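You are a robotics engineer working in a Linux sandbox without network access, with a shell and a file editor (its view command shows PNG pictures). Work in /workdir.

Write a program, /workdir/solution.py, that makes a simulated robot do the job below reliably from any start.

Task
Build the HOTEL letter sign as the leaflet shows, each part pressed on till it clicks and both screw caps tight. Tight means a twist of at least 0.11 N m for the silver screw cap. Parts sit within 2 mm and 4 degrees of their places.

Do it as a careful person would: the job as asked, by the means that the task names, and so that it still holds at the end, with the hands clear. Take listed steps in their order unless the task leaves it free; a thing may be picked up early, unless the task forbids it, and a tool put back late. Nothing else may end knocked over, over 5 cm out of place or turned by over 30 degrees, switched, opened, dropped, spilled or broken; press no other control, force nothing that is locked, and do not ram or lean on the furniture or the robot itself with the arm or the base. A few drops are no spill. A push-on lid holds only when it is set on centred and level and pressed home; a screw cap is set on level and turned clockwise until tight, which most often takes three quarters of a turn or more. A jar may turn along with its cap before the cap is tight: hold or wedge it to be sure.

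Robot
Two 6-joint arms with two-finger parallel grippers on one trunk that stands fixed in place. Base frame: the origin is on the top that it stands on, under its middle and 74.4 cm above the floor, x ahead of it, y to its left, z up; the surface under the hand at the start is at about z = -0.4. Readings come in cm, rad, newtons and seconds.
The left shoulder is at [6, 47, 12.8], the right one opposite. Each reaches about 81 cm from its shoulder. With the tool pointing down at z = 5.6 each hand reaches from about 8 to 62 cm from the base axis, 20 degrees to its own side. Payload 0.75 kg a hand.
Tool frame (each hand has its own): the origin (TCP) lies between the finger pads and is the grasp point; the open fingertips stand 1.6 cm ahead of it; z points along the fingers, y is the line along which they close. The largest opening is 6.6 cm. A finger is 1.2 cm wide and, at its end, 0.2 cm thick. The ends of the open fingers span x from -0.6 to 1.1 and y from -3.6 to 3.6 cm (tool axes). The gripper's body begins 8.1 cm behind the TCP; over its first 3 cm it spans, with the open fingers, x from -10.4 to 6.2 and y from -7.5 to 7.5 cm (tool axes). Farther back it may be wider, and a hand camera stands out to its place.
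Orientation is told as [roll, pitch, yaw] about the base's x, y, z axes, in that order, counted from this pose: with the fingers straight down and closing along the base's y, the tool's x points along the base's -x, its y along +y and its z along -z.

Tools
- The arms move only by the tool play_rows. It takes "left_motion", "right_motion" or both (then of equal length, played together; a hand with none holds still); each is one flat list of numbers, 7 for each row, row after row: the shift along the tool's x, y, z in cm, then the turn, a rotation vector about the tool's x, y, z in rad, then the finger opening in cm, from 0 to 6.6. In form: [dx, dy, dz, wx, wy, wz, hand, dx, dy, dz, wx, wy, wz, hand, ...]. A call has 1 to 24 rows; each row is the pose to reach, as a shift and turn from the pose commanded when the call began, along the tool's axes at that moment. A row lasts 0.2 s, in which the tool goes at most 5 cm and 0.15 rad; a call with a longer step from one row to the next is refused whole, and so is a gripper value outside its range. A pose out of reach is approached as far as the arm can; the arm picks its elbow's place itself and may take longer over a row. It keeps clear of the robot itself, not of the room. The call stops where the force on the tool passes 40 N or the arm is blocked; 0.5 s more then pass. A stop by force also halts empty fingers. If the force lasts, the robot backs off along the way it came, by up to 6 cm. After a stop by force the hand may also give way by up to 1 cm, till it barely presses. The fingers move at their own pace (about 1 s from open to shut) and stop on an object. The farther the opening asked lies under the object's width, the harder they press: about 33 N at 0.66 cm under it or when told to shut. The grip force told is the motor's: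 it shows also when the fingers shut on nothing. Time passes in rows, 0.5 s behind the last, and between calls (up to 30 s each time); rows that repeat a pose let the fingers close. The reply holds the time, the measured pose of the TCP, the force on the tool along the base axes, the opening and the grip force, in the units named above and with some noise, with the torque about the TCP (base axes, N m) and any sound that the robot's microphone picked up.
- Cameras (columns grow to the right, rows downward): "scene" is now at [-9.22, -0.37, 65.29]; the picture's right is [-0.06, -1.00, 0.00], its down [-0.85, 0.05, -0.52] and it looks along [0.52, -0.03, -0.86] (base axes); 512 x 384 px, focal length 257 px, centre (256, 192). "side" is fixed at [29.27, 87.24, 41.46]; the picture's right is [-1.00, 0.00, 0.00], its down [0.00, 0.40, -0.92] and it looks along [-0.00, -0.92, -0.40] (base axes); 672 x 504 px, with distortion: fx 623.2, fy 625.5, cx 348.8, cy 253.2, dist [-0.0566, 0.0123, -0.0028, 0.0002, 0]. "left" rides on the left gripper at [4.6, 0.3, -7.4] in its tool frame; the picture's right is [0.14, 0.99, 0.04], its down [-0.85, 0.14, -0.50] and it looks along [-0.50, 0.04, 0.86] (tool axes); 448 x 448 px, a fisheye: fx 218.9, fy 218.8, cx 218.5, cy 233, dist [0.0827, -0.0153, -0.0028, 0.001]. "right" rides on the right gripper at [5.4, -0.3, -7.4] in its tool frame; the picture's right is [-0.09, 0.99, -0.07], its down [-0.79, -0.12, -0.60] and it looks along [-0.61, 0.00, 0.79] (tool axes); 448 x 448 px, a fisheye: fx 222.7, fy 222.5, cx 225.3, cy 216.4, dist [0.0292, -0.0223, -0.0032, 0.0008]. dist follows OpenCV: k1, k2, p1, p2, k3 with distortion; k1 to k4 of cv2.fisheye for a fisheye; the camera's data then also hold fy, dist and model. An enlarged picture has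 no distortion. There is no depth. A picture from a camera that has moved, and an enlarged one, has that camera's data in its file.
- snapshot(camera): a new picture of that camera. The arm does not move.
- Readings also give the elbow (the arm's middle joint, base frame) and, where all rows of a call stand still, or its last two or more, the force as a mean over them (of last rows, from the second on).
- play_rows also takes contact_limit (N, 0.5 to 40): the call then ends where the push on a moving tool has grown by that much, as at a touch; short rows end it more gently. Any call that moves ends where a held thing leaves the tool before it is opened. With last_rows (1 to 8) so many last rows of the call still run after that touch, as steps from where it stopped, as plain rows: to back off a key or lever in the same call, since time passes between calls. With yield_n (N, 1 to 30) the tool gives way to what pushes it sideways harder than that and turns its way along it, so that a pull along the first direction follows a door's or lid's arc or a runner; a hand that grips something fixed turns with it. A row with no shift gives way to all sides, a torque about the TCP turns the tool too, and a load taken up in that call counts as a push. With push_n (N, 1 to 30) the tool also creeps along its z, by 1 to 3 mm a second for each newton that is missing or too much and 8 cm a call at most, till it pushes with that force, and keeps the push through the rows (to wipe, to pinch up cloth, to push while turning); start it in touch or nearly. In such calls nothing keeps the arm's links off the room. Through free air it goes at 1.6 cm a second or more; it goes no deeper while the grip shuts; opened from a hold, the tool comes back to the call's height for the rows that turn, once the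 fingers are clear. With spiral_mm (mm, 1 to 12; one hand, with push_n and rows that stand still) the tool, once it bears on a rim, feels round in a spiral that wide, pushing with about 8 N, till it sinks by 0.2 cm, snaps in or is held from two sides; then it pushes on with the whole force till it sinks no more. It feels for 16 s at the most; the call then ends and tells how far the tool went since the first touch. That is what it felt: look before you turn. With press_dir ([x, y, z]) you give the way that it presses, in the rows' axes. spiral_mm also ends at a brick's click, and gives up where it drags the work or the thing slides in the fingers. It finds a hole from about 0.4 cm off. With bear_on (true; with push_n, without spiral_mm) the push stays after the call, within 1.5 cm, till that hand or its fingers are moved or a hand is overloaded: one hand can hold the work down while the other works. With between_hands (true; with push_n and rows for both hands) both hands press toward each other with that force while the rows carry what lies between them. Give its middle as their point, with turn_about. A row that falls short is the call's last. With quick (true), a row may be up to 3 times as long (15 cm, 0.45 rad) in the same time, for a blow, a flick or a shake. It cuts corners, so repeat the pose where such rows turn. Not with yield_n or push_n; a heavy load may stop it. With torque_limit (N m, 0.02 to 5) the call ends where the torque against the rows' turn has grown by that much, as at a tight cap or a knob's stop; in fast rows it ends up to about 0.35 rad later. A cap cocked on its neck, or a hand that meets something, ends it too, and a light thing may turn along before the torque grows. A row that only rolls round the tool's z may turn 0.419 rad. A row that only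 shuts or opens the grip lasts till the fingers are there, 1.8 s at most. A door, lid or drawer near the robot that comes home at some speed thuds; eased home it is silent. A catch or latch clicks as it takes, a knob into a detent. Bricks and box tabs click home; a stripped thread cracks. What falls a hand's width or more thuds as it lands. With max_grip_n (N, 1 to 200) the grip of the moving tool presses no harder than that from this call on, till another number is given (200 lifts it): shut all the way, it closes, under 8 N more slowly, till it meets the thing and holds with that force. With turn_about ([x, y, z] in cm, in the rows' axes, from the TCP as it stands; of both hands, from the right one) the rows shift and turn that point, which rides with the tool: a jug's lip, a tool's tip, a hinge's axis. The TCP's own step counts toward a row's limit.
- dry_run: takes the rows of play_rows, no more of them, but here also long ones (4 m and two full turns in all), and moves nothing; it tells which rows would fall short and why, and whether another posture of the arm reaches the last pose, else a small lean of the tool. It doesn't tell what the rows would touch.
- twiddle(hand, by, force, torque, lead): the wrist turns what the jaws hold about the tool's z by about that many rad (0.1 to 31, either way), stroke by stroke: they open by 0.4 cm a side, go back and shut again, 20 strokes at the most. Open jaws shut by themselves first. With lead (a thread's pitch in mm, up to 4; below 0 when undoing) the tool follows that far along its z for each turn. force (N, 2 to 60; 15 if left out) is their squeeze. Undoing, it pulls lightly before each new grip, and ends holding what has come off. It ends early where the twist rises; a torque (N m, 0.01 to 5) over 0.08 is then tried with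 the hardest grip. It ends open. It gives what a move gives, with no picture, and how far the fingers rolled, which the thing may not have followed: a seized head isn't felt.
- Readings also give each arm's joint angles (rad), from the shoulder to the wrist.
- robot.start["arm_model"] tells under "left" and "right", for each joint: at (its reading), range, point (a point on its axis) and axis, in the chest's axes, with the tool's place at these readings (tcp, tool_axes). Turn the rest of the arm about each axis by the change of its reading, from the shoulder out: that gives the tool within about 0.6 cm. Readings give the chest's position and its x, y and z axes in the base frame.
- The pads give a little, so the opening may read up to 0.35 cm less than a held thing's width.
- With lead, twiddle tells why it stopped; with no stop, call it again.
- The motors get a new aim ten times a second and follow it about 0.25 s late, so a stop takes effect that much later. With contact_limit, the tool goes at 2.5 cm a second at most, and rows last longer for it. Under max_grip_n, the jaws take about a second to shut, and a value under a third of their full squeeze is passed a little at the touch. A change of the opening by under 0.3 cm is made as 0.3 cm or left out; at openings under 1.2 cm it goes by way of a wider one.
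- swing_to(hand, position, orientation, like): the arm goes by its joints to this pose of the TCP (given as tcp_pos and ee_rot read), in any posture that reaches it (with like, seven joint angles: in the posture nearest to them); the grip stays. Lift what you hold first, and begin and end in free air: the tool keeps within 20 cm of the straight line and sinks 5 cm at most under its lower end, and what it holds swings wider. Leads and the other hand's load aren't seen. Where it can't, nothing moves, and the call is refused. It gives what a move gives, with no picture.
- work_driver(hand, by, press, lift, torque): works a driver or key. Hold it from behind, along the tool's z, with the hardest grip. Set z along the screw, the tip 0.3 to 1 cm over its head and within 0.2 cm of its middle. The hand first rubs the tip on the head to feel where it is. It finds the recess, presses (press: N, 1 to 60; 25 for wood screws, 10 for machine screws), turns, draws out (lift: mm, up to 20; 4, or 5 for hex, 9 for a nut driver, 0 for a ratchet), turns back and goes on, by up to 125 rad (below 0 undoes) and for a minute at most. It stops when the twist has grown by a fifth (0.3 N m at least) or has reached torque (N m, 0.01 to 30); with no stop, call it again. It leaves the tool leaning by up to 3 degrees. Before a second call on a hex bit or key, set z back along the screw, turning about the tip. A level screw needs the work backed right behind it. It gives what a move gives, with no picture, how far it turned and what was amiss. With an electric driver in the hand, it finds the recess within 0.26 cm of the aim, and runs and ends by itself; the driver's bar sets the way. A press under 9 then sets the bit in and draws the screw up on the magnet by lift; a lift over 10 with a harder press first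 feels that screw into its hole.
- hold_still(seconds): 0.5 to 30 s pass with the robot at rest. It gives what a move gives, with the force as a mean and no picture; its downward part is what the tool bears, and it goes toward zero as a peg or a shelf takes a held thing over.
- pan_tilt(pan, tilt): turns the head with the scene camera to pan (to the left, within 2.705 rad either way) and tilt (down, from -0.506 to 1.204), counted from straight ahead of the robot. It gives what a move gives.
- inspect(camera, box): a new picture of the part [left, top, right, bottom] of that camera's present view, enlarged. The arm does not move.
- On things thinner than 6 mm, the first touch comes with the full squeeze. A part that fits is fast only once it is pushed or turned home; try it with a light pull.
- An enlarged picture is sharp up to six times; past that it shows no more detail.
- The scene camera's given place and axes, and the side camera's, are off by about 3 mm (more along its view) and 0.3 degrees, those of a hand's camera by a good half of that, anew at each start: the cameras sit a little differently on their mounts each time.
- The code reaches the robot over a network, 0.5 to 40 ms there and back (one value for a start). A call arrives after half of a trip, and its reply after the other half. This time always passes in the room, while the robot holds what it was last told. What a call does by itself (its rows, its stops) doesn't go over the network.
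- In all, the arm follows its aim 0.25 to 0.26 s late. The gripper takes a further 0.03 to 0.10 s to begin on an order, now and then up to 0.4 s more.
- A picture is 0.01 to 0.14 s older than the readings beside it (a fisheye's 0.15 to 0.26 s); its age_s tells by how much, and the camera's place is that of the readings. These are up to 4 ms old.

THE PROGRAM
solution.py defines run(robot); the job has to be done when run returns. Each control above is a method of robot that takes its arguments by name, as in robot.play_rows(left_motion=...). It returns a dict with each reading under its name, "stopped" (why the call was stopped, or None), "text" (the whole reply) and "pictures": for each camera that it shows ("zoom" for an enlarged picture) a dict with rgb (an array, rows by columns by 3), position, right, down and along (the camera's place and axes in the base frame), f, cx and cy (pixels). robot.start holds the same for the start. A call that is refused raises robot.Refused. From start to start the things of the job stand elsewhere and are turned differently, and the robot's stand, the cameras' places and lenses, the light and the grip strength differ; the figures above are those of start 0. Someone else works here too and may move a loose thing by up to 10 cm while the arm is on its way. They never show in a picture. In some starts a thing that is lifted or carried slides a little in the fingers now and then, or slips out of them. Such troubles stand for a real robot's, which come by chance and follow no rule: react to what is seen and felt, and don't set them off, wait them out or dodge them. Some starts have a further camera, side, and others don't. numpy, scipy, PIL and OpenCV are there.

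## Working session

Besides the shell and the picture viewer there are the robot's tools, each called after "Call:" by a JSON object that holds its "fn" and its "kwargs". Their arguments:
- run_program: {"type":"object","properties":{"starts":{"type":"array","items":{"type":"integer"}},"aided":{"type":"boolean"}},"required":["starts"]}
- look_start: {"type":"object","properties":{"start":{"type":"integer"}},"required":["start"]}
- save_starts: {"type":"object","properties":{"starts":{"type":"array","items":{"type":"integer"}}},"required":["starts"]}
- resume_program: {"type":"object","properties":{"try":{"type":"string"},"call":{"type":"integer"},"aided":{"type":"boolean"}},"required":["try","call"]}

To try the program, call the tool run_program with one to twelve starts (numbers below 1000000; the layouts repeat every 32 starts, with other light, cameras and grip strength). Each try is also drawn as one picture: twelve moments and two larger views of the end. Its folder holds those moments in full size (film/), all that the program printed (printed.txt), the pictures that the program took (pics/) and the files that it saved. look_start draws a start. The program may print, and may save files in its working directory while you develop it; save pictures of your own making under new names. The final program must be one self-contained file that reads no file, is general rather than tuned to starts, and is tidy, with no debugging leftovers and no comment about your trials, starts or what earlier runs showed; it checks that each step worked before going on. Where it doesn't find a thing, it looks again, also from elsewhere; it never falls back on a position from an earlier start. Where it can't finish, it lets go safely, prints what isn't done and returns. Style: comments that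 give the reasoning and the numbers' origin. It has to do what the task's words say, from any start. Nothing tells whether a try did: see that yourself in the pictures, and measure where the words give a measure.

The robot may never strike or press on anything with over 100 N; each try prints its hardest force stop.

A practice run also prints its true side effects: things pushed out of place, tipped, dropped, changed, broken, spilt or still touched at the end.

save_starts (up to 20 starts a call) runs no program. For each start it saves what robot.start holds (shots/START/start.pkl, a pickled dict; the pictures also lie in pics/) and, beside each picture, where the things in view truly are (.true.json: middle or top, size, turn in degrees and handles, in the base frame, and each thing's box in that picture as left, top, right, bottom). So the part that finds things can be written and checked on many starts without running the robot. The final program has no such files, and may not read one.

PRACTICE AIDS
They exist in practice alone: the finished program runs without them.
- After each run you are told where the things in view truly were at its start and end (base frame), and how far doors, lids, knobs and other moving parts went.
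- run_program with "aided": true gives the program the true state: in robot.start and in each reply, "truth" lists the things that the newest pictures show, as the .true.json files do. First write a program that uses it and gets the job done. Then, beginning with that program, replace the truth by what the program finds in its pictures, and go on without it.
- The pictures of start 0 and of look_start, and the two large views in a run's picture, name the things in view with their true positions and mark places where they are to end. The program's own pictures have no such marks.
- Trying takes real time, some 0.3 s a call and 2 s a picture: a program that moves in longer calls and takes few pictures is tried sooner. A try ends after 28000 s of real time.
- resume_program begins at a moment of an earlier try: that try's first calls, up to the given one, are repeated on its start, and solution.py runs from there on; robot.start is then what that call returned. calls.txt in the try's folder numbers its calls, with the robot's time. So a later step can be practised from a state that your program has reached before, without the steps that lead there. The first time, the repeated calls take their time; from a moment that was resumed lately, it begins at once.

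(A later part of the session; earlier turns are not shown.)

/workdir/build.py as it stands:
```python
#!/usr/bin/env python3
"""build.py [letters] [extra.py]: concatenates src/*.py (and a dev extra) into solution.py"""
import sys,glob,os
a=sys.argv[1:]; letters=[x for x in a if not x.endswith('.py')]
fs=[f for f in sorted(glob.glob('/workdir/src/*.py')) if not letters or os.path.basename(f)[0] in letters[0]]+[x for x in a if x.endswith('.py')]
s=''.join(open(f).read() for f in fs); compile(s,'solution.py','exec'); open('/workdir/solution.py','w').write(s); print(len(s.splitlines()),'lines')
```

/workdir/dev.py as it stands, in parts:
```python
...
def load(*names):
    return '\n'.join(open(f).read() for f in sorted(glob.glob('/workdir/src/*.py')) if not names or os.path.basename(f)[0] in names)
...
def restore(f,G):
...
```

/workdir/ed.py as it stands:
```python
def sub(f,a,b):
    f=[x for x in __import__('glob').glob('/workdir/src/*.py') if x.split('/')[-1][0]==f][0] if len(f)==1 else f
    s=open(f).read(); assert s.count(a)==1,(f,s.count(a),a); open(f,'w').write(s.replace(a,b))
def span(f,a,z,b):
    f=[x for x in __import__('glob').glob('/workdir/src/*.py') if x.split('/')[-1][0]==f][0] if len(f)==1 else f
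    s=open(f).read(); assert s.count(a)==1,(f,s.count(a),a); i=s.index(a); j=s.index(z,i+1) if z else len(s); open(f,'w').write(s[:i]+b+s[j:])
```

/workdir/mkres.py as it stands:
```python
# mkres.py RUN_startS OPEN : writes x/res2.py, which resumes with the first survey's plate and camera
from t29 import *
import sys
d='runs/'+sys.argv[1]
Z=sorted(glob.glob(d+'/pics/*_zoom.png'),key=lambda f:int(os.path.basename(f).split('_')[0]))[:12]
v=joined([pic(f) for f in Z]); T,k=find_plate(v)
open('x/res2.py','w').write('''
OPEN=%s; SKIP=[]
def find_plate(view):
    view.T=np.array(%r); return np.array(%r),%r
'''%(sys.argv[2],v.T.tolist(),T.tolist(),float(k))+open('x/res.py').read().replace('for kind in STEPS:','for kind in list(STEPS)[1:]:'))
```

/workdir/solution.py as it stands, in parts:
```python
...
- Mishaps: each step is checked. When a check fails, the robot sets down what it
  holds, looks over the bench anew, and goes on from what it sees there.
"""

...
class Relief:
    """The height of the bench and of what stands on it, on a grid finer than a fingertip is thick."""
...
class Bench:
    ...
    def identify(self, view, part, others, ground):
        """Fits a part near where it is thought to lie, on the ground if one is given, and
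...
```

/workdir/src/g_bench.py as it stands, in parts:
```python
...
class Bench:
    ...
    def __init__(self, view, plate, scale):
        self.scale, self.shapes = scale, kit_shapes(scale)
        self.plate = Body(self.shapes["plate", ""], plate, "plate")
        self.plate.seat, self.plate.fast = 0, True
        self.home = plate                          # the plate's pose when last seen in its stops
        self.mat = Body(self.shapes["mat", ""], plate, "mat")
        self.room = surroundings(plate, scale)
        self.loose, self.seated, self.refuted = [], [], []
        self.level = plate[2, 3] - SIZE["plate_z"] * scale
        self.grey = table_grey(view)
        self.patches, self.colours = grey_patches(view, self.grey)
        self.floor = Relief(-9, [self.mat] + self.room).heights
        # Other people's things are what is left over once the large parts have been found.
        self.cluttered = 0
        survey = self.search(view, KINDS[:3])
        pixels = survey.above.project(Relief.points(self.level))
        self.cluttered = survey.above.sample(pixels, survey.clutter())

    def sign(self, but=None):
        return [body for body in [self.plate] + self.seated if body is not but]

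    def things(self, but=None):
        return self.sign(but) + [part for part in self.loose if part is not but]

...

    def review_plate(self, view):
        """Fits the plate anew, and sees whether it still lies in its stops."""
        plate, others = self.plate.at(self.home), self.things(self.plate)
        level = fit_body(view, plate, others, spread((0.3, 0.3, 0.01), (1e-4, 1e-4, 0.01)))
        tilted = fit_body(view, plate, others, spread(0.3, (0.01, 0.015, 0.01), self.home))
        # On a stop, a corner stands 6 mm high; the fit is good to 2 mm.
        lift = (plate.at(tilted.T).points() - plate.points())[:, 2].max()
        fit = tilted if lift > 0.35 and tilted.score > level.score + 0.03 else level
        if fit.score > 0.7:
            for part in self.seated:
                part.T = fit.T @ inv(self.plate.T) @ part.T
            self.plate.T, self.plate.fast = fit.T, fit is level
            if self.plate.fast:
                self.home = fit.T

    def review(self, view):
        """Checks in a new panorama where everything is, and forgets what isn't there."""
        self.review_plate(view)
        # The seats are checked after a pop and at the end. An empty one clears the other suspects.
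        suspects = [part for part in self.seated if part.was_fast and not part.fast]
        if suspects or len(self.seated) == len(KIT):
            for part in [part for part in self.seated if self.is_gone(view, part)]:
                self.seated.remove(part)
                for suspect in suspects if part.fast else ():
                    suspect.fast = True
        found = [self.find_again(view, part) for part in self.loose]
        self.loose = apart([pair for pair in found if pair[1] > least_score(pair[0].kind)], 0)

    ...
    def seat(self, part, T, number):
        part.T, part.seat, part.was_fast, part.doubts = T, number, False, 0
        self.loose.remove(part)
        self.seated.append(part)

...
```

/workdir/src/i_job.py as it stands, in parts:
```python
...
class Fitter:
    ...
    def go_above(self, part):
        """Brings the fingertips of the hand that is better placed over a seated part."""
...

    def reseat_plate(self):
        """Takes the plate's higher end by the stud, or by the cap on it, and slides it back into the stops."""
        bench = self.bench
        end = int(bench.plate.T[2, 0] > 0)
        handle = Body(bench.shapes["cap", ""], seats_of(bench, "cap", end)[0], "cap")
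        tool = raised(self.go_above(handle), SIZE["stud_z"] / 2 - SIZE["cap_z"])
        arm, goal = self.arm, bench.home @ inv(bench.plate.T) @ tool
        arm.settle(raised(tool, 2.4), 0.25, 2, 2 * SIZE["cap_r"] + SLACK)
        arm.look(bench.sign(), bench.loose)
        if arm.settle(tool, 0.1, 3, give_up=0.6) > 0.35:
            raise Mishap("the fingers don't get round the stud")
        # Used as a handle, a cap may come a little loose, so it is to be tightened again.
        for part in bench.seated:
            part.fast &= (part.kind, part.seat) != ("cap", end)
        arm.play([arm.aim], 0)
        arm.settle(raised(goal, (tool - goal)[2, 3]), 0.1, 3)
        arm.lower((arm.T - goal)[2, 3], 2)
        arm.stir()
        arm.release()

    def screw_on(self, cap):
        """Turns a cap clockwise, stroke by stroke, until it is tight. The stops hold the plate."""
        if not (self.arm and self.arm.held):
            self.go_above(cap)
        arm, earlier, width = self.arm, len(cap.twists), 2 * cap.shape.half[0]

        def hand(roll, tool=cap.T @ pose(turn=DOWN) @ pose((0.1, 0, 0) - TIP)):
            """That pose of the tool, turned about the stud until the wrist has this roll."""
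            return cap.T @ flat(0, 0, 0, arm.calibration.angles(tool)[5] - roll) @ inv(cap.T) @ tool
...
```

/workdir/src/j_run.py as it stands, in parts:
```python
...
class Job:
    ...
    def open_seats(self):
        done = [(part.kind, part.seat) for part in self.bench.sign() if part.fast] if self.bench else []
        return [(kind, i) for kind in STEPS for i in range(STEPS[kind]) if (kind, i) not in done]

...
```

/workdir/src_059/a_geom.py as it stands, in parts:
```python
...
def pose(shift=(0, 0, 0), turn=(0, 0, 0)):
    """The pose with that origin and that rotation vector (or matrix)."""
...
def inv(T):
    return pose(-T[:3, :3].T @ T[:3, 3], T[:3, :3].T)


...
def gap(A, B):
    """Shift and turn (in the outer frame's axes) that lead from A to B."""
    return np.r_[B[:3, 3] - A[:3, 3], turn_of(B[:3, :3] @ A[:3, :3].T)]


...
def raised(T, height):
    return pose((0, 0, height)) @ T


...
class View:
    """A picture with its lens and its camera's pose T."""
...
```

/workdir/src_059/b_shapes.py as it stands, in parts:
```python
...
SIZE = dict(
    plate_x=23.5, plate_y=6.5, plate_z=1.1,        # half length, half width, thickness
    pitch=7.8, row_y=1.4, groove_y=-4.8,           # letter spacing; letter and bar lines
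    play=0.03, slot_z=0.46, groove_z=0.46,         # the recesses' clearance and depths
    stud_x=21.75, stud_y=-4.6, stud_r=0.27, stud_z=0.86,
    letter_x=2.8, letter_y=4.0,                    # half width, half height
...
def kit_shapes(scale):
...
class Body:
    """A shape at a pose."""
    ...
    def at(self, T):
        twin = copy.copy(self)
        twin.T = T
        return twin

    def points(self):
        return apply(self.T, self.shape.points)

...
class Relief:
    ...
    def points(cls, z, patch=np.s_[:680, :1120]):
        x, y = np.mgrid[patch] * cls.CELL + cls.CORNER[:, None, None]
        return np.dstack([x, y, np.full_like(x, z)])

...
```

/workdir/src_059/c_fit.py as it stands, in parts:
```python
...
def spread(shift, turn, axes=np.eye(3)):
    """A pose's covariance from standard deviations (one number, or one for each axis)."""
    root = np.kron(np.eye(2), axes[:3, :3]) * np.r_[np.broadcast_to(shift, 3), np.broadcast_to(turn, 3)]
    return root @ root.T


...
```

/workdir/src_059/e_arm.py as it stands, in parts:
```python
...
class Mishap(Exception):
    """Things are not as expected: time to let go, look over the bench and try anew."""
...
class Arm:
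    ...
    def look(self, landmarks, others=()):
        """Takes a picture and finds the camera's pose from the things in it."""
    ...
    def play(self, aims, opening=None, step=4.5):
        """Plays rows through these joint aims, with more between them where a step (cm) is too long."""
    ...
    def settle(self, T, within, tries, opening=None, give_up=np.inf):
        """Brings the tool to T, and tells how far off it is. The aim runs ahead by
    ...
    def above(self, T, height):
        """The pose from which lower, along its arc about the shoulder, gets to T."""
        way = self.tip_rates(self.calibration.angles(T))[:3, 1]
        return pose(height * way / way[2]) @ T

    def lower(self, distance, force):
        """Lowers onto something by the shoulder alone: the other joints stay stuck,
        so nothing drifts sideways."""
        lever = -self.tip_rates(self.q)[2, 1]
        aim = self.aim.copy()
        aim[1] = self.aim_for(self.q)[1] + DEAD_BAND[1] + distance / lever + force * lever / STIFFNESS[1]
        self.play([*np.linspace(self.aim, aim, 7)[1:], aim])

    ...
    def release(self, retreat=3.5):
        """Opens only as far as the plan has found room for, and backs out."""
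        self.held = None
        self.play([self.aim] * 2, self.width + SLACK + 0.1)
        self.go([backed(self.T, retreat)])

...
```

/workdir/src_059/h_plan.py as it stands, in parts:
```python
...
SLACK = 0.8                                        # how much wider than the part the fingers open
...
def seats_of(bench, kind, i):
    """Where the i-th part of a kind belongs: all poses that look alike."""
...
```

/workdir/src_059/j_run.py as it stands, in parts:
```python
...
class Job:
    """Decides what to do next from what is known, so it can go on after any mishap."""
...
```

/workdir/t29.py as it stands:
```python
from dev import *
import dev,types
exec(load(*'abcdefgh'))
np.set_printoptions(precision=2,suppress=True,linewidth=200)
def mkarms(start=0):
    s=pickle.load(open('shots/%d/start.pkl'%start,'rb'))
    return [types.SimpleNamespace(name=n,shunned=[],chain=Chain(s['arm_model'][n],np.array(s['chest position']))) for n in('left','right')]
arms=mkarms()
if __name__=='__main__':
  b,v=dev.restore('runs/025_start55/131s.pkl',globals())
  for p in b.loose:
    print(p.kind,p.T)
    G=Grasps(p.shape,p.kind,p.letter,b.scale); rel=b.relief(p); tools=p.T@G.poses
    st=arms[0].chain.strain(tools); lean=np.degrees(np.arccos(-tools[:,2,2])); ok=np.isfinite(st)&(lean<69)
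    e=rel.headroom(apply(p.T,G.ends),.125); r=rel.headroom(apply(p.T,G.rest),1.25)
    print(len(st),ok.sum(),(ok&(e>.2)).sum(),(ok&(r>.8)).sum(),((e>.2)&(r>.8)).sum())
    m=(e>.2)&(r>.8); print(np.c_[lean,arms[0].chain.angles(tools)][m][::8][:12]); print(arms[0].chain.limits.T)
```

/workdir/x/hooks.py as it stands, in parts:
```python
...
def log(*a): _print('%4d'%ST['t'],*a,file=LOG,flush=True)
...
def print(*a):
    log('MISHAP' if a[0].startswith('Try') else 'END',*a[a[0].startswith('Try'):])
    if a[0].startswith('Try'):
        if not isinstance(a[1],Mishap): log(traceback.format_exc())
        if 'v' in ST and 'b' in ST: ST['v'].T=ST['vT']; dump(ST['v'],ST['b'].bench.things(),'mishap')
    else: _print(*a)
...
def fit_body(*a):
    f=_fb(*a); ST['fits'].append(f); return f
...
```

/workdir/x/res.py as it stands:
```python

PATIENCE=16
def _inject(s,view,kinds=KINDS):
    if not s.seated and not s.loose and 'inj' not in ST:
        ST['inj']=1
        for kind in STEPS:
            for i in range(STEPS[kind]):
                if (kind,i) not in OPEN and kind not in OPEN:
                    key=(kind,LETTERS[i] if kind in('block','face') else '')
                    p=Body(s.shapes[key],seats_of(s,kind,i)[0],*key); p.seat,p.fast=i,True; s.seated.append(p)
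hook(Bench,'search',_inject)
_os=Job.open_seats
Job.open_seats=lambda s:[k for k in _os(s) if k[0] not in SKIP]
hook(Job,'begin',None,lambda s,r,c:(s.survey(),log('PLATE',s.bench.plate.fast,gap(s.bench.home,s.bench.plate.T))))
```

View /workdir/v/a.png

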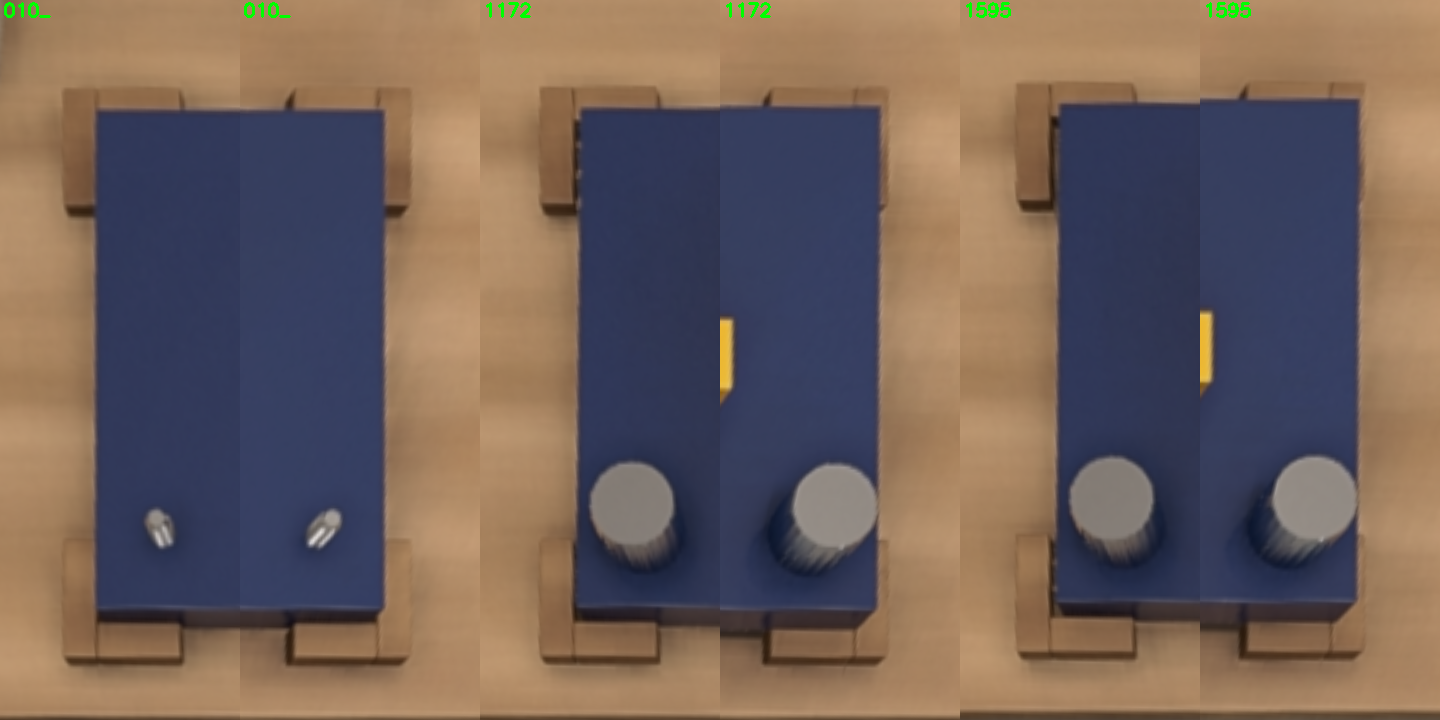

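```bash
cd /workdir; export OMP_NUM_THREADS=1 OPENBLAS_NUM_THREADS=1; cat > t77.py <<'E'
from t29 import *
import sys
def matfit(f,T0=None):
    v,T,k,grey,cl,(L,Se)=pickle.load(open(f,'rb')); w=View.__new__(View); vars(w).update(v); w.rgb=np.float32(w.rgb)
    T0=T if T0 is None else T0
    sh=kit_shapes(k); things=[Body(sh['plate',''],T)]+[Body(sh[a,c],P,a,c) for a,c,P in L+Se]
    fit=fit_body(w,Body(sh['mat',''],T0),things,spread((0.3, 0.3, 0.01), (1e-4, 1e-4, 0.01)))
    return T0,'%.2f mat %s plate-on-mat %s'%(fit.score,gap(T0,fit.T)[[0,1,5]]*[10,10,230],gap(fit.T,T)[[0,1,5]]*[10,10,230])
for run in sys.argv[1:]:
  for d in sorted(glob.glob('runs/%s_*'%run)):
    S=sorted(glob.glob(d+'/*s.pkl'))
    if not S: continue
    T0,a=matfit(S[0]); print(d[5:],a.split('plate')[0],'|',matfit(S[-1],T0)[1],flush=True)
E
(python3 t77.py 061 058 > o1.txt 2>&1 &); python3 t77.py 044 > o2.txt 2>&1; sleep 8; cat o1.txt o2.txt
```

```text
061_start225 0.95 mat [ 0.11  0.68 -0.16]  | 0.97 mat [1.61 1.71 0.01] plate-on-mat [-1.38 -2.12 -1.64]
058_start202 0.96 mat [ 0.23 -0.39 -0.02]  | 0.97 mat [ 0.05  0.1  -0.16] plate-on-mat [-0.8   1.05 -0.11]
058_start203 0.98 mat [ 0.28 -0.21  0.02]  | 0.98 mat [ 0.3   0.34 -0.13] plate-on-mat [-0.84  0.71 -0.18]
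058_start204 0.97 mat [ 0.21 -0.03 -0.07]  | 0.97 mat [ 0.21  0.09 -0.12] plate-on-mat [-0.81  0.49 -0.09]
058_start205 0.97 mat [ 0.23  0.09 -0.04]  | 0.97 mat [ 0.41  0.01 -0.06] plate-on-mat [-0.36 -0.44 -0.56]
058_start206 0.97 mat [ 0.14  0.1  -0.01]  | 0.98 mat [-0.15  0.12 -0.16] plate-on-mat [-0.87 -0.11 -0.08]
058_start207 0.97 mat [ 0.28  0.06 -0.02]  | 0.97 mat [ 0.14 -0.12  0.09] plate-on-mat [-1.19  0.05  0.32]
058_start208 0.96 mat [ 0.15 -0.23 -0.04]  | 0.96 mat [ 0.07 -0.18 -0.12] plate-on-mat [-0.77  0.88 -0.2 ]
058_start209 0.97 mat [0.25 0.25 0.01]  | 0.97 mat [ 0.37  0.34 -0.  ] plate-on-mat [-0.41 -0.45  0.12]
058_start210 0.95 mat [ 0.02 -0.21 -0.04]  | 0.96 mat [-0.59 -0.36 -0.02] plate-on-mat [-0.64 -0.06  0.01]
058_start211 0.97 mat [ 0.19 -0.14 -0.02]  | 0.97 mat [ 0.14 -0.12 -0.05] plate-on-mat [-0.88 -0.31 -0.05]
058_start212 0.95 mat [ 0.2  -0.26 -0.01]  | 0.95 mat [-0.54  0.03 -0.15] plate-on-mat [-0.9  -0.33  0.06]
058_start213 0.97 mat [ 0.27 -0.11 -0.  ]  | 0.96 mat [-1.31  1.9   0.57] plate-on-mat [-1.06  0.32  0.05]
044_start154 0.98 mat [ 0.25 -0.22 -0.  ]  | 0.99 mat [ 0.29  0.53 -0.05] plate-on-mat [-0.6   0.52  0.32]
044_start155 0.95 mat [ 0.06 -0.   -0.03]  | 0.95 mat [-0.19 -0.32 -0.1 ] plate-on-mat [-0.35 -0.6  -0.43]
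044_start156 0.92 mat [ 0.03 -0.66 -0.07]  | 0.92 mat [-0.23 -0.85 -0.13] plate-on-mat [-0.2   0.82 -0.63]
044_start157 0.96 mat [ 0.17 -0.06 -0.04]  | 0.96 mat [ 0.27 -0.23 -0.11] plate-on-mat [-0.03 -0.04 -0.65]
044_start158 0.93 mat [ 0.18 -0.23 -0.05]  | 0.93 mat [-0.07 -0.32  0.03] plate-on-mat [-0.07 -0.23  0.76]
044_start159 0.95 mat [0.16 0.26 0.01]  | 0.95 mat [0.11 0.09 0.  ] plate-on-mat [-0.81 -0.85 -0.04]
044_start160 0.97 mat [ 0.32 -0.45 -0.02]  | 0.97 mat [ 0.35 -0.53 -0.  ] plate-on-mat [-0.73  0.88 -0.14]
044_start161 0.95 mat [ 0.25 -0.4  -0.  ]  | 0.96 mat [-0.02 -0.18 -0.13] plate-on-mat [-0.97 -0.28  0.  ]
044_start162 0.96 mat [ 0.16 -0.18 -0.07]  | 0.96 mat [-0.44 -0.15 -0.34] plate-on-mat [-0.82 -0.49  0.02]
044_start163 0.97 mat [ 0.18 -0.22 -0.04]  | 0.97 mat [ 0.14 -0.25 -0.09] plate-on-mat [-0.73 -0.49 -0.15]
044_start164 0.96 mat [ 0.14  0.28 -0.05]  | 0.95 mat [ 0.05  0.48 -0.11] plate-on-mat [-0.75  0.33 -0.07]
044_start165 0.95 mat [ 0.16 -0.35  0.03]  | 0.96 mat [ 0.08 -0.15 -0.03] plate-on-mat [-0.76  0.85 -0.2 ]
```

```bash
cd /workdir; export OMP_NUM_THREADS=1 OPENBLAS_NUM_THREADS=1; python3 - <<'E'
from ed import *
sub('g','''        self.home = plate                          # the plate's pose when last seen in its stops
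''','')
span('g','''    def review_plate(self, view):''','''    def review(self, view):''','''    def review_plate(self, view):
        """Fits the mat and the plate anew, and sees whether the plate still lies in its stops."""
        sliding = spread((0.3, 0.3, 0.01), (1e-4, 1e-4, 0.01))
        mat = fit_body(view, self.mat, self.things(), sliding)
        if mat.score > 0.7:
            self.mat.T = mat.T
        plate, others = self.plate.at(self.mat.T), self.things(self.plate)
        level = fit_body(view, plate, others, sliding)
        tilted = fit_body(view, plate, others, spread(0.3, (0.01, 0.015, 0.01), plate.T))
        # On a stop, a corner stands 6 mm high; the fit is good to 2 mm.
        lift = (plate.at(tilted.T).points() - plate.points())[:, 2].max()
        fit = tilted if lift > 0.35 and tilted.score > level.score + 0.03 else level
        if fit.score > 0.7:
            for part in self.seated:
                part.T = fit.T @ inv(self.plate.T) @ part.T
            self.plate.T, self.plate.fast = fit.T, fit is level

''')
span('i','''    def reseat_plate(self):''','''    def screw_on(self, cap):''','''    def reseat_plate(self):
        """Takes the plate's higher end by the stud, or by the cap on it, and sets it back into the stops."""
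        bench, plate = self.bench, self.bench.plate.T
        end = int(plate[2, 0] > 0)
        handle = Body(bench.shapes["cap", ""], seats_of(bench, "cap", end)[0], "cap")
        tool = raised(self.go_above(handle), SIZE["stud_z"] / 2 - SIZE["cap_z"])
        arm, home = self.arm, bench.mat.T @ inv(plate) @ tool
        arm.settle(raised(tool, 2.4), 0.25, 2, 2 * SIZE["cap_r"] + SLACK)
        arm.look(bench.sign(), bench.loose)
        if arm.settle(tool, 0.1, 3, give_up=0.6) > 0.35:
            raise Mishap("the fingers don't get round the stud")
        # Used as a handle, a cap may come a little loose, so it is to be tightened again.
        for part in bench.seated:
            part.fast &= (part.kind, part.seat) != ("cap", end)
        arm.play([arm.aim], 0)
        # It is lifted 3 mm clear of the stops, and aimed 4 mm too far: the other end is to touch its stops.
        beyond = pose(0.4 * (1 - 2 * end) * plate[:3, 0]) @ home
        arm.settle(arm.above(beyond, 0.9), 0.1, 3)
        arm.lower(0.5, 0)
        arm.release()

''')
E
sed -i 's/s.bench.home/s.bench.mat.T/; s/PATIENCE=16/PATIENCE=8/' x/res.py; python3 mkres.py 059_start225 "[]"; ./build.py x/hooks.py x/res2.py
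```

```text
2567 lines
```

Call:
{"fn": "resume_program", "kwargs": {"try": "059_start225", "call": 1045}}

```text
start 225: the program ran to its end; ended at 1917 s after 105 calls; force stops 0; side effects: none; picture: runs/062_start225/film.png
truly, at the start (base frame, cm): grey light module middle [50.1, 25.4, 1.0], turned 109.0 degrees; grey light module middle [41.7, 15.7, 1.0], turned -76.0 degrees; grey light module middle [46.6, 7.0, 1.0], turned -76.0 degrees; grey light module middle [47.0, 13.5, 1.0], turned -95.0 degrees; grey light module middle [49.9, -8.5, 1.0], turned -135.0 degrees; white letter h block middle [40.9, 2.6, 1.7], turned -53.0 degrees; white letter o block middle [41.4, -6.1, 1.7], turned -73.0 degrees; white letter t block middle [43.6, 30.6, 1.7], turned 82.0 degrees; white letter e block middle [37.0, 22.4, 1.7], turned 176.0 degrees; white letter l block middle [40.5, 9.2, 1.7], turned -95.0 degrees; yellow letter h face middle [38.0, -15.2, 0.9], turned 9.0 degrees; yellow letter o face middle [44.9, -39.7, 0.9], turned -69.0 degrees; yellow letter t face middle [42.3, -31.2, 0.9], turned 108.0 degrees; yellow letter e face middle [41.6, -24.4, 0.9], turned 102.0 degrees; yellow letter l face middle [25.5, -39.8, 0.9], turned -62.0 degrees; red light bar middle [51.2, -21.4, 1.0], turned -94.0 degrees
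truly, at the end (base frame, cm): white letter h block middle [28.1, 8.4, 2.9], turned 91.0 degrees; white letter o block middle [28.3, 0.9, 2.9], turned -89.0 degrees; white letter t block middle [28.4, -6.6, 2.9], turned -89.0 degrees; white letter e block middle [28.5, -14.1, 2.9], turned -89.0 degrees; white letter l block middle [28.7, -21.6, 2.9], turned -89.0 degrees; yellow letter h face middle [28.1, 8.4, 4.2], turned 91.0 degrees; yellow letter o face middle [28.3, 0.9, 4.2], turned -89.0 degrees; yellow letter t face middle [28.4, -6.6, 4.2], turned -89.0 degrees; yellow letter e face middle [28.5, -14.1, 4.2], turned -89.0 degrees; yellow letter l face middle [28.7, -21.6, 4.2], turned -89.0 degrees; red light bar middle [22.4, -6.7, 1.9], turned -89.0 degrees; silver screw cap middle [22.2, 14.2, 2.3], turned 10.0 degrees; silver screw cap middle [23.0, -27.6, 2.3], turned -149.0 degrees; green t-shirt middle [30.2, -61.8, 2.7], its own corners (two of the hem, then the upper outer ends) [[22.3, -62.4, -0.3], [29.5, -61.4, -0.3], [35.3, -71.5, -0.4], [24.6, -54.2, -0.4]], the middle of its top edge [38.6, -63.9, 0.0], 21% lying open
Cap 2 is tight at 0.19 N m.
The sign is built.
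```

```bash
cd /workdir; cp final_059.py solution.py; cat runs/062_start225/log.txt | cut -c1-220
```

```text
1836 #1 SURVEY missing [] scale 0.962 [27.74 -7.27  1.5 ]
1836    PLATE False [-0.31 -0.15  0.33 -1.36  0.21 -1.28]
1836 #2 SURVEY missing [] scale 0.962 [27.44 -7.35  1.83]
1836 PLATE False [-0.31 -0.15  0.33 -0.01  0.   -0.01]
1850 calibrated left #5 look 0.95/574 [-0.01 -0.24 -0.05]
1862 calibrated right #8 look 0.92/396 [-0.07 -0.03  0.07]
1879    settle off 0.55
1881    lower   [ -7.1 -13.3  16.6]
1886    PLATE True [0.05 0.08 0.   0.   0.   0.01]
1886 #10 SURVEY missing [] scale 0.962 [27.82 -7.1   1.51]
1899    #11 look 0.95/418 [ 0.05 -0.11  0.01] STANDS 0.83 [-0.06  0.08  0.15 -0.03  0.01  0.  ]
1912    TWIST [-0.06 -0.07  0.07 -0.02 -0.02  0.25  0.23  0.31  0.23  0.28  0.27  0.31] w 1.99
1914    #12 look 0.94/279 [-0.01  0.03 -0.07] STANDS 0.87 [ 0.04 -0.06  0.12  0.04 -0.01 -0.  ]
1914 END Cap 2 is tight at 0.19 N m.
1917    PLATE True [ 0.05  0.08  0.   -0.    0.   -0.02]
1917 #13 SURVEY missing [] scale 0.962 [27.81 -7.1   1.51]
1917 END The sign is built.
```

```bash
cd /workdir; export OMP_NUM_THREADS=1 OPENBLAS_NUM_THREADS=1; python3 - <<'E'
from ed import *
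sub('i','aimed 4 mm too far','aimed 3 mm too far')
sub('i','beyond = pose(0.4 *','beyond = pose(0.3 *')
sub('i','arm.settle(arm.above(beyond, 0.9), 0.1, 3)','arm.settle(arm.above(beyond, 0.9), 0.1, 2)')
E
cat > x/out.py <<'E'

# once the sign is built, sets one end of the plate onto its stops, several times over
CASES=[(0,.25,.5),(1,.25,.5),(0,0,-.6),(1,.3,-.2),(0,.3,0)]
PATIENCE=30
_sv=Job.survey
def survey(s):
    _sv(s)
    if CASES and not s.open_seats():
        end,out,across=CASES.pop(0); f,b=s.fitter,s.bench; P=b.plate.T; log('TEST',end,out,across)
        tool=raised(f.go_above(Body(b.shapes["cap", ""], seats_of(b, "cap", end)[0], "cap")),-1); a=f.arm
        a.settle(raised(tool,2.4),.25,2,3); a.look(b.sign()); a.settle(tool,.1,3); a.play([a.aim],0)
        a.settle(raised(tool,1),.2,2); a.settle(a.above(pose(out*(2*end-1)*P[:3,0]+across*P[:3,1])@tool,1),.1,2); a.lower(.3,0); a.release()
        _sv(s)
Job.survey=survey
E
python3 mkres.py 059_start225 "[('cap',1)]"; ./build.py x/hooks.py x/res2.py x/out.py
```

```text
2581 lines
```

Call:
{"fn": "resume_program", "kwargs": {"try": "059_start225", "call": 936}}

```text
start 225: the program ran to its end; ended at 2371 s after 653 calls; force stops 1, the hardest at 40 N; side effects: none; picture: runs/063_start225/film.png
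truly, at the start (base frame, cm): grey light module middle [50.1, 25.4, 1.0], turned 109.0 degrees; grey light module middle [41.7, 15.7, 1.0], turned -76.0 degrees; grey light module middle [46.6, 7.0, 1.0], turned -76.0 degrees; grey light module middle [47.0, 13.5, 1.0], turned -95.0 degrees; grey light module middle [49.9, -8.5, 1.0], turned -135.0 degrees; white letter h block middle [40.9, 2.6, 1.7], turned -53.0 degrees; white letter o block middle [41.4, -6.1, 1.7], turned -73.0 degrees; white letter t block middle [43.6, 30.6, 1.7], turned 82.0 degrees; white letter e block middle [37.0, 22.4, 1.7], turned 176.0 degrees; white letter l block middle [40.5, 9.2, 1.7], turned -95.0 degrees; yellow letter h face middle [38.0, -15.2, 0.9], turned 9.0 degrees; yellow letter o face middle [44.9, -39.7, 0.9], turned -69.0 degrees; yellow letter t face middle [42.3, -31.2, 0.9], turned 108.0 degrees; yellow letter e face middle [41.6, -24.4, 0.9], turned 102.0 degrees; yellow letter l face middle [25.5, -39.8, 0.9], turned -62.0 degrees; red light bar middle [51.2, -21.4, 1.0], turned -94.0 degrees
truly, at the end (base frame, cm): grey light module middle [28.0, 2.6, 1.8], turned -89.0 degrees; grey light module middle [27.8, 10.1, 1.8], turned 91.0 degrees; grey light module middle [28.3, -12.4, 1.8], turned 91.0 degrees; grey light module middle [28.2, -6.7, 1.8], turned 92.0 degrees; grey light module middle [28.5, -19.9, 1.8], turned 91.0 degrees; white letter h block middle [27.9, 8.3, 2.9], turned 91.0 degrees; white letter o block middle [28.0, 0.8, 2.9], turned -89.0 degrees; white letter t block middle [28.2, -6.7, 2.9], turned -89.0 degrees; white letter e block middle [28.4, -14.2, 2.9], turned -89.0 degrees; white letter l block middle [28.6, -21.7, 2.9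], turned -89.0 degrees; yellow letter h face middle [27.9, 8.3, 4.2], turned 91.0 degrees; yellow letter o face middle [28.0, 0.8, 4.2], turned -89.0 degrees; yellow letter t face middle [28.2, -6.7, 4.2], turned -89.0 degrees; yellow letter e face middle [28.4, -14.2, 4.2], turned -89.0 degrees; yellow letter l face middle [28.6, -21.7, 4.2], turned -89.0 degrees; red light bar middle [22.3, -6.8, 1.9], turned -89.0 degrees
Cap 2 is tight at 0.18 N m.
Cap 1 is tight at 0.19 N m.
Cap 2 is tight at 0.22 N m.
Cap 1 is tight at 0.18 N m.
Cap 2 is tight at 0.18 N m.
Cap 1 is tight at 0.20 N m.
The sign is built.
```

```bash
cd /workdir; cp final_059.py solution.py; grep -v "SURVEY\|STANDS" runs/063_start225/log.txt | cut -c1-200
```

```text
1672    PLATE True [-0.09  0.08  0.   -0.    0.    0.01]
1672 PLATE True [-0.09  0.08  0.   -0.    0.    0.  ]
1686 calibrated left #5 look 0.93/560 [ 0.01 -0.23 -0.  ]
1698 calibrated right #8 look 0.90/356 [-0.12 -0.01  0.04]
1698    SEAT cap 1 [ 0.09 -0.06  0.13]
1730    TWIST [0.02 0.06 0.09 0.05 0.07 0.07 0.06 0.02 0.04 0.1  0.07 0.08] w 1.99
1766    TWIST [0.09 0.03 0.06 0.1  0.07 0.05 0.09 0.09 0.06 0.06 0.05 0.07] w 1.99
1799    TWIST [0.06 0.12 0.07 0.04 0.08 0.05 0.11 0.11 0.06 0.05 0.12 0.08] w 2.03
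1825    TWIST [-0.05 -0.06 -0.04  0.02  0.03  0.11  0.06  0.09  0.09  0.11  0.2   0.3 ] w 2.03
1827 END Cap 2 is tight at 0.18 N m.
1830    PLATE True [-0.09  0.07  0.   -0.    0.   -0.  ]
1830 TEST 0 0.25 0.5
1852    lower   [-3.2  9.  14. ]
1858    PLATE False [ 0.16  0.4   0.37  1.7   0.2  -1.07]
1874    settle off 0.69
1876    lower   [-1.9 15.5 19.4]
1876    HEARD None stopped in row 1 (left hand): the force on the tool passed its limit at 40 N (the readings are from after the stop); the commanded pose is now the measured one [ 0.2 -0.1  0.7]
1876 MISHAP stopped in row 1 (left hand): the force on the tool passed its limit at 40 N (the readings are from after the stop); the commanded pose is now the measured one
1883    PLATE False [ 0.22  0.16  0.33  1.35  0.04 -0.92]
1899    settle off 0.61
1901    lower   [-3.4 13.2 18.5]
1907    PLATE False [ 0.2   0.15  0.33  1.37  0.1  -0.78]
1926    settle off 0.49
1928    lower   [-2.4  6.9  4. ]
1934    PLATE True [ 0.04 -0.06  0.01 -0.    0.    0.11]
1962    HEARD None stopped in row 4 (left hand): the held thing left the tool; the commanded pose is now the measured one [0.8 0.  0.5]
1962 MISHAP stopped in row 4 (left hand): the held thing left the tool; the commanded pose is now the measured one
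1969    PLATE True [-0.06  0.07  0.    0.    0.    0.15]
1989    TWIST [-0.04  0.04  0.03  0.07 -0.02 -0.04 -0.01 -0.01 -0.02 -0.05  0.34  0.24] w 1.99
1991 END Cap 1 is tight at 0.19 N m.
1995    PLATE True [-0.06  0.07  0.    0.    0.    0.14]
1995 TEST 1 0.25 0.5
2020    settle off 0.72
2022    lower   [-8.6 -4.  17.4]
2027    PLATE False [-0.02 -0.07  0.31 -1.25  0.01  0.3 ]
2048    settle off 0.61
2049    lower   [-2.9 -9.5 19.6]
2054    PLATE True [-0.04  0.08  0.   -0.    0.   -0.03]
2081    TWIST [ 0.05 -0.09 -0.04  0.01 -0.04 -0.02 -0.02 -0.06 -0.02  0.3   0.17  0.39] w 1.99
2083 END Cap 2 is tight at 0.22 N m.
2087    PLATE True [-0.06  0.07  0.   -0.    0.   -0.14]
2087 TEST 0 0 -0.6
2111    lower   [-1.6  4.4 11.2]
2117    PLATE False [-0.25  0.14  0.31  1.19  0.22  0.7 ]
2134    settle off 0.46
2136    lower   [-2.6  7.7  9.9]
2141    PLATE True [ 0.01 -0.06  0.   -0.   -0.    0.05]
2164    TWIST [ 0.   -0.02  0.05 -0.1  -0.05 -0.05  0.02 -0.03 -0.01  0.    0.29  0.28] w 1.99
2166 END Cap 1 is tight at 0.18 N m.
2170    PLATE True [-0.01 -0.06  0.   -0.    0.    0.1 ]
2170 TEST 1 0.3 -0.2
2195    settle off 0.35
2197    lower   [-4.7 -3.3 19.3]
2202    PLATE False [-0.04 -0.16  0.3  -1.28 -0.03  0.12]
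2222    settle off 0.68
2224    lower   [ -5.3 -14.5  21.4]
2229    PLATE False [-0.04 -0.17  0.3  -1.31 -0.03  0.14]
2250    settle off 0.59
2252    lower   [ -3.5 -11.2  18.2]
2257    PLATE True [-0.02  0.07  0.   -0.    0.   -0.05]
2282    TWIST [-0.03  0.02 -0.05 -0.07 -0.03  0.01 -0.02 -0.03  0.02 -0.05  0.37  0.13] w 1.99
2284 END Cap 2 is tight at 0.18 N m.
2289    PLATE True [-0.05  0.07  0.   -0.    0.   -0.18]
2289 TEST 0 0.3 0
2311    lower   [-3.7  5.1  9.2]
2317    PLATE False [-0.05  0.29  0.29  1.23  0.02 -0.26]
2333    settle off 0.56
2335    lower   [-4.2  9.6  9.2]
2341    PLATE True [-0.02 -0.06  0.   -0.   -0.    0.15]
2365    TWIST [ 0.03  0.05 -0.07 -0.02  0.01  0.04  0.02 -0.01  0.02  0.32  0.23  0.36] w 1.99
2367 END Cap 1 is tight at 0.20 N m.
2371    PLATE True [-0.04 -0.06  0.   -0.    0.    0.25]
2371 END The sign is built.
```

```bash
cd /workdir; export OMP_NUM_THREADS=1 OPENBLAS_NUM_THREADS=1; python3 - <<'E'
from ed import *
span('i','''        # It is lifted 3 mm clear''','''    def screw_on''','''        # It is let go 3 mm above the stops, and aimed 3 mm too far: the other end is to touch its own.
        arm.settle(pose(0.3 * (1 - 2 * end) * plate[:3, 0]) @ raised(home, 0.9), 0.1, 2)
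        arm.release()

''')
E
./build.py x/hooks.py x/res2.py x/out.py
```

```text
2579 lines
```

Call:
{"fn": "resume_program", "kwargs": {"try": "059_start225", "call": 936}}

```text
start 225: the program ran to its end; ended at 2339 s after 646 calls; force stops 0; side effects: none; picture: runs/064_start225/film.png
truly, at the start (base frame, cm): grey light module middle [50.1, 25.4, 1.0], turned 109.0 degrees; grey light module middle [41.7, 15.7, 1.0], turned -76.0 degrees; grey light module middle [46.6, 7.0, 1.0], turned -76.0 degrees; grey light module middle [47.0, 13.5, 1.0], turned -95.0 degrees; grey light module middle [49.9, -8.5, 1.0], turned -135.0 degrees; white letter h block middle [40.9, 2.6, 1.7], turned -53.0 degrees; white letter o block middle [41.4, -6.1, 1.7], turned -73.0 degrees; white letter t block middle [43.6, 30.6, 1.7], turned 82.0 degrees; white letter e block middle [37.0, 22.4, 1.7], turned 176.0 degrees; white letter l block middle [40.5, 9.2, 1.7], turned -95.0 degrees; yellow letter h face middle [38.0, -15.2, 0.9], turned 9.0 degrees; yellow letter o face middle [44.9, -39.7, 0.9], turned -69.0 degrees; yellow letter t face middle [42.3, -31.2, 0.9], turned 108.0 degrees; yellow letter e face middle [41.6, -24.4, 0.9], turned 102.0 degrees; yellow letter l face middle [25.5, -39.8, 0.9], turned -62.0 degrees; red light bar middle [51.2, -21.4, 1.0], turned -94.0 degrees
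truly, at the end (base frame, cm): white letter h block middle [28.0, 8.4, 2.9], turned 91.0 degrees; white letter o block middle [28.1, 0.9, 2.9], turned -89.0 degrees; white letter t block middle [28.3, -6.6, 2.9], turned -89.0 degrees; white letter e block middle [28.4, -14.1, 2.9], turned -89.0 degrees; white letter l block middle [28.5, -21.6, 2.9], turned -89.0 degrees; yellow letter h face middle [28.0, 8.4, 4.2], turned 91.0 degrees; yellow letter o face middle [28.1, 0.9, 4.2], turned -89.0 degrees; yellow letter t face middle [28.3, -6.6, 4.2], turned -89.0 degrees; yellow letter e face middle [28.4, -14.1, 4.2], turned -89.0 degrees; yellow letter l face middle [28.5, -21.6, 4.2], turned -89.0 degrees; red light bar middle [22.3, -6.7, 1.9], turned -89.0 degrees; silver screw cap middle [22.1, 14.1, 2.3], turned 10.0 degrees; silver screw cap middle [22.9, -27.6, 2.3], turned -149.0 degrees; green t-shirt middle [30.2, -61.8, 2.7], its own corners (two of the hem, then the upper outer ends) [[22.3, -62.4, -0.3], [29.5, -61.4, -0.3], [35.3, -71.5, -0.4], [24.6, -54.2, -0.4]], the middle of its top edge [38.6, -63.9, 0.0], 21% lying open
Cap 2 is tight at 0.21 N m.
Cap 1 is tight at 0.20 N m.
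Cap 2 is tight at 0.20 N m.
Cap 1 is tight at 0.20 N m.
Cap 2 is tight at 0.18 N m.
Cap 1 is tight at 0.19 N m.
The sign is built.
```

```bash
cd /workdir; cp final_059.py solution.py; grep -v "SURVEY\|STANDS\|TWIST" runs/064_start225/log.txt | cut -c1-200
```

```text
1672    PLATE True [-0.09  0.08  0.   -0.    0.    0.01]
1672 PLATE True [-0.09  0.08  0.   -0.    0.    0.  ]
1686 calibrated left #5 look 0.95/557 [ 0.01 -0.23 -0.08]
1698 calibrated right #8 look 0.90/349 [-0.11 -0.03  0.03]
1698    SEAT cap 1 [ 0.18 -0.13 -0.04]
1823 END Cap 2 is tight at 0.21 N m.
1826    PLATE True [-0.09  0.06  0.   -0.    0.   -0.  ]
1826 TEST 0 0.25 0.5
1847    settle off 0.46
1849    lower   [-5.1  3.7  9.4]
1854    PLATE False [-0.03  0.12  0.3   1.18  0.   -0.38]
1878    PLATE False [-0.1   0.09  0.32  1.22  0.3   0.  ]
1901    PLATE True [-0.06 -0.06  0.01 -0.    0.    0.11]
1925 END Cap 1 is tight at 0.20 N m.
1929    PLATE True [-0.07 -0.06  0.01 -0.   -0.    0.12]
1929 TEST 1 0.25 0.5
1950    lower   [-5.3 -6.5 16.3]
1955    PLATE False [ 0.3  -0.23  0.32 -1.34 -0.08  1.71]
1970    settle off 0.36
1975    PLATE True [-0.05 -0.05  0.01 -0.   -0.    0.04]
1998 END Cap 2 is tight at 0.20 N m.
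2003    PLATE True [-0.04 -0.06  0.01 -0.   -0.    0.06]
2003 TEST 0 0 -0.6
2023    settle off 0.38
2025    lower   [-4.5  7.6 13.6]
2031    PLATE False [-0.42  0.03  0.32  1.23  0.19  1.53]
2047    settle off 0.39
2053    PLATE False [-0.06  0.09  0.31  1.35 -0.04  0.02]
2076    PLATE True [-0.06  0.05  0.   -0.   -0.    0.09]
2100 END Cap 1 is tight at 0.20 N m.
2104    PLATE True [-0.07  0.07  0.   -0.   -0.    0.09]
2104 TEST 1 0.3 -0.2
2127    lower   [-2.8 -2.1  9.8]
2132    PLATE False [-0.04 -0.04  0.31 -1.3  -0.04  0.27]
2155    PLATE True [-0.06 -0.05  0.01 -0.   -0.    0.12]
2180 END Cap 2 is tight at 0.18 N m.
2185    PLATE True [-0.06 -0.06  0.   -0.   -0.    0.13]
2185 TEST 0 0.3 0
2208    lower   [-2.   6.1 12.5]
2214    PLATE False [-0.1   0.15  0.3   1.24  0.02  0.01]
2239    PLATE False [-0.09  0.07  0.3   1.29  0.02  0.07]
2257    settle off 0.36
2263    PLATE False [-0.04  0.07  0.3   1.31  0.01 -0.12]
2288    PLATE False [-0.03  0.07  0.3   1.27  0.01 -0.18]
2304    settle off 0.40
2310    PLATE True [-0.07  0.05  0.   -0.   -0.    0.06]
2334 END Cap 1 is tight at 0.19 N m.
2338    PLATE True [-0.07  0.05  0.    0.   -0.    0.08]
2338 END The sign is built.
```

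```bash
cd /workdir; export OMP_NUM_THREADS=1 OPENBLAS_NUM_THREADS=1; cat > t78.py <<'E'
from t29 import *
import sys
out=[]
for run in sys.argv[1:]:
  for d in sorted(glob.glob('runs/%s_*'%run)):
    if not os.path.exists(d+'/001s.pkl'): continue
    b,v=dev.restore(d+'/001s.pkl',globals()); cap=Body(b.shapes['cap',''],None,'cap',''); g=Relief(b.floor,b.things())
    out+=[b.identify(v,cap.at(seats_of(b,'cap',i)[0]),b.things(),G)[1] for i in range(2) for G in(g,None)]
print(len(out),np.sort(out)[-8:])
E
(python3 t78.py 058 044 > o1.txt 2>&1 &); python3 t78.py 043 041; sleep 10; cat o1.txt
python3 - <<'E'
from ed import *
sub('a','''  holds, looks over the bench anew, and goes on from what it sees there.
''','''  holds, looks over the bench anew, and goes on from what it sees there. A last
  look checks that the plate is still in its stops and each part in its seat.
''')
E
./build.py; awk 'length>120' solution.py | wc -l; diff final_059.py solution.py | grep '^>' | cut -c3-
```

```text
96 [0. 0. 0. 0. 0. 0. 0. 0.]
96 [0. 0. 0. 0. 0. 0. 0. 0.]
2460 lines
0
  holds, looks over the bench anew, and goes on from what it sees there. A last
  look checks that the plate is still in its stops and each part in its seat.
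        self.plate.seat, self.plate.fast = 0, True
    def review_plate(self, view):
        """Fits the mat and the plate anew, and sees whether the plate still lies in its stops."""
        sliding = spread((0.3, 0.3, 0.01), (1e-4, 1e-4, 0.01))
        mat = fit_body(view, self.mat, self.things(), sliding)
        if mat.score > 0.7:
            self.mat.T = mat.T
        plate, others = self.plate.at(self.mat.T), self.things(self.plate)
        level = fit_body(view, plate, others, sliding)
        tilted = fit_body(view, plate, others, spread(0.3, (0.01, 0.015, 0.01), plate.T))
        # On a stop, a corner stands 6 mm high; the fit is good to 2 mm.
        lift = (plate.at(tilted.T).points() - plate.points())[:, 2].max()
        fit = tilted if lift > 0.35 and tilted.score > level.score + 0.03 else level
            self.plate.T, self.plate.fast = fit.T, fit is level

    def review(self, view):
        """Checks in a new panorama where everything is, and forgets what isn't there."""
        self.review_plate(view)
    def seat(self, part, T, number):
        part.T, part.seat, part.was_fast, part.doubts = T, number, False, 0
        self.loose.remove(part)
        self.seated.append(part)

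        inside = norm(off[:, :2]).max() < 0.35 and abs(off[:, 2].mean()) < ENTRY[part.kind] - 0.1
        return fit.T if inside and fit.score > least_score(part.kind) else None
    def reseat_plate(self):
        """Takes the plate's higher end by the stud, or by the cap on it, and sets it back into the stops."""
        bench, plate = self.bench, self.bench.plate.T
        end = int(plate[2, 0] > 0)
        handle = Body(bench.shapes["cap", ""], seats_of(bench, "cap", end)[0], "cap")
        tool = raised(self.go_above(handle), SIZE["stud_z"] / 2 - SIZE["cap_z"])
        arm, home = self.arm, bench.mat.T @ inv(plate) @ tool
        arm.settle(raised(tool, 2.4), 0.25, 2, 2 * SIZE["cap_r"] + SLACK)
        arm.look(bench.sign(), bench.loose)
        if arm.settle(tool, 0.1, 3, give_up=0.6) > 0.35:
            raise Mishap("the fingers don't get round the stud")
        # Used as a handle, a cap may come a little loose, so it is to be tightened again.
        for part in bench.seated:
            part.fast &= (part.kind, part.seat) != ("cap", end)
        arm.play([arm.aim], 0)
        # It is let go 3 mm above the stops, and aimed 3 mm too far: the other end is to touch its own.
        arm.settle(pose(0.3 * (1 - 2 * end) * plate[:3, 0]) @ raised(home, 0.9), 0.1, 2)
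        arm.release()

                cap.doubts = cap.doubts + 1 if arm.width < width - 0.35 else 0
                if cap.doubts:
# The leaflet's steps: which parts, and how many. The plate lies in its stops, unless lifted out by mishap.
STEPS = dict(plate=1, module=5, block=5, face=5, bar=1, cap=2)
        done = [(part.kind, part.seat) for part in self.bench.sign() if part.fast] if self.bench else []
        # A cap that has dropped onto a stud stays there: pulled off, it may bind and lift the plate.
        # Were it beside the stud, it would be 1.3 cm from its seat.
        if part.kind == "cap" and part.doubts < 2 and number is not None:
            for _, i in self.open_seats():
                seat = seats_of(bench, "cap", i)[0]
                if norm((part.T - seat)[:2, 3]) < 0.65:
                    return bench.seat(part, seat, i)
            bench.seat(part, move.target, number)
        if not bench.plate.fast:
            self.fitter.reseat_plate()
            return self.survey()
```

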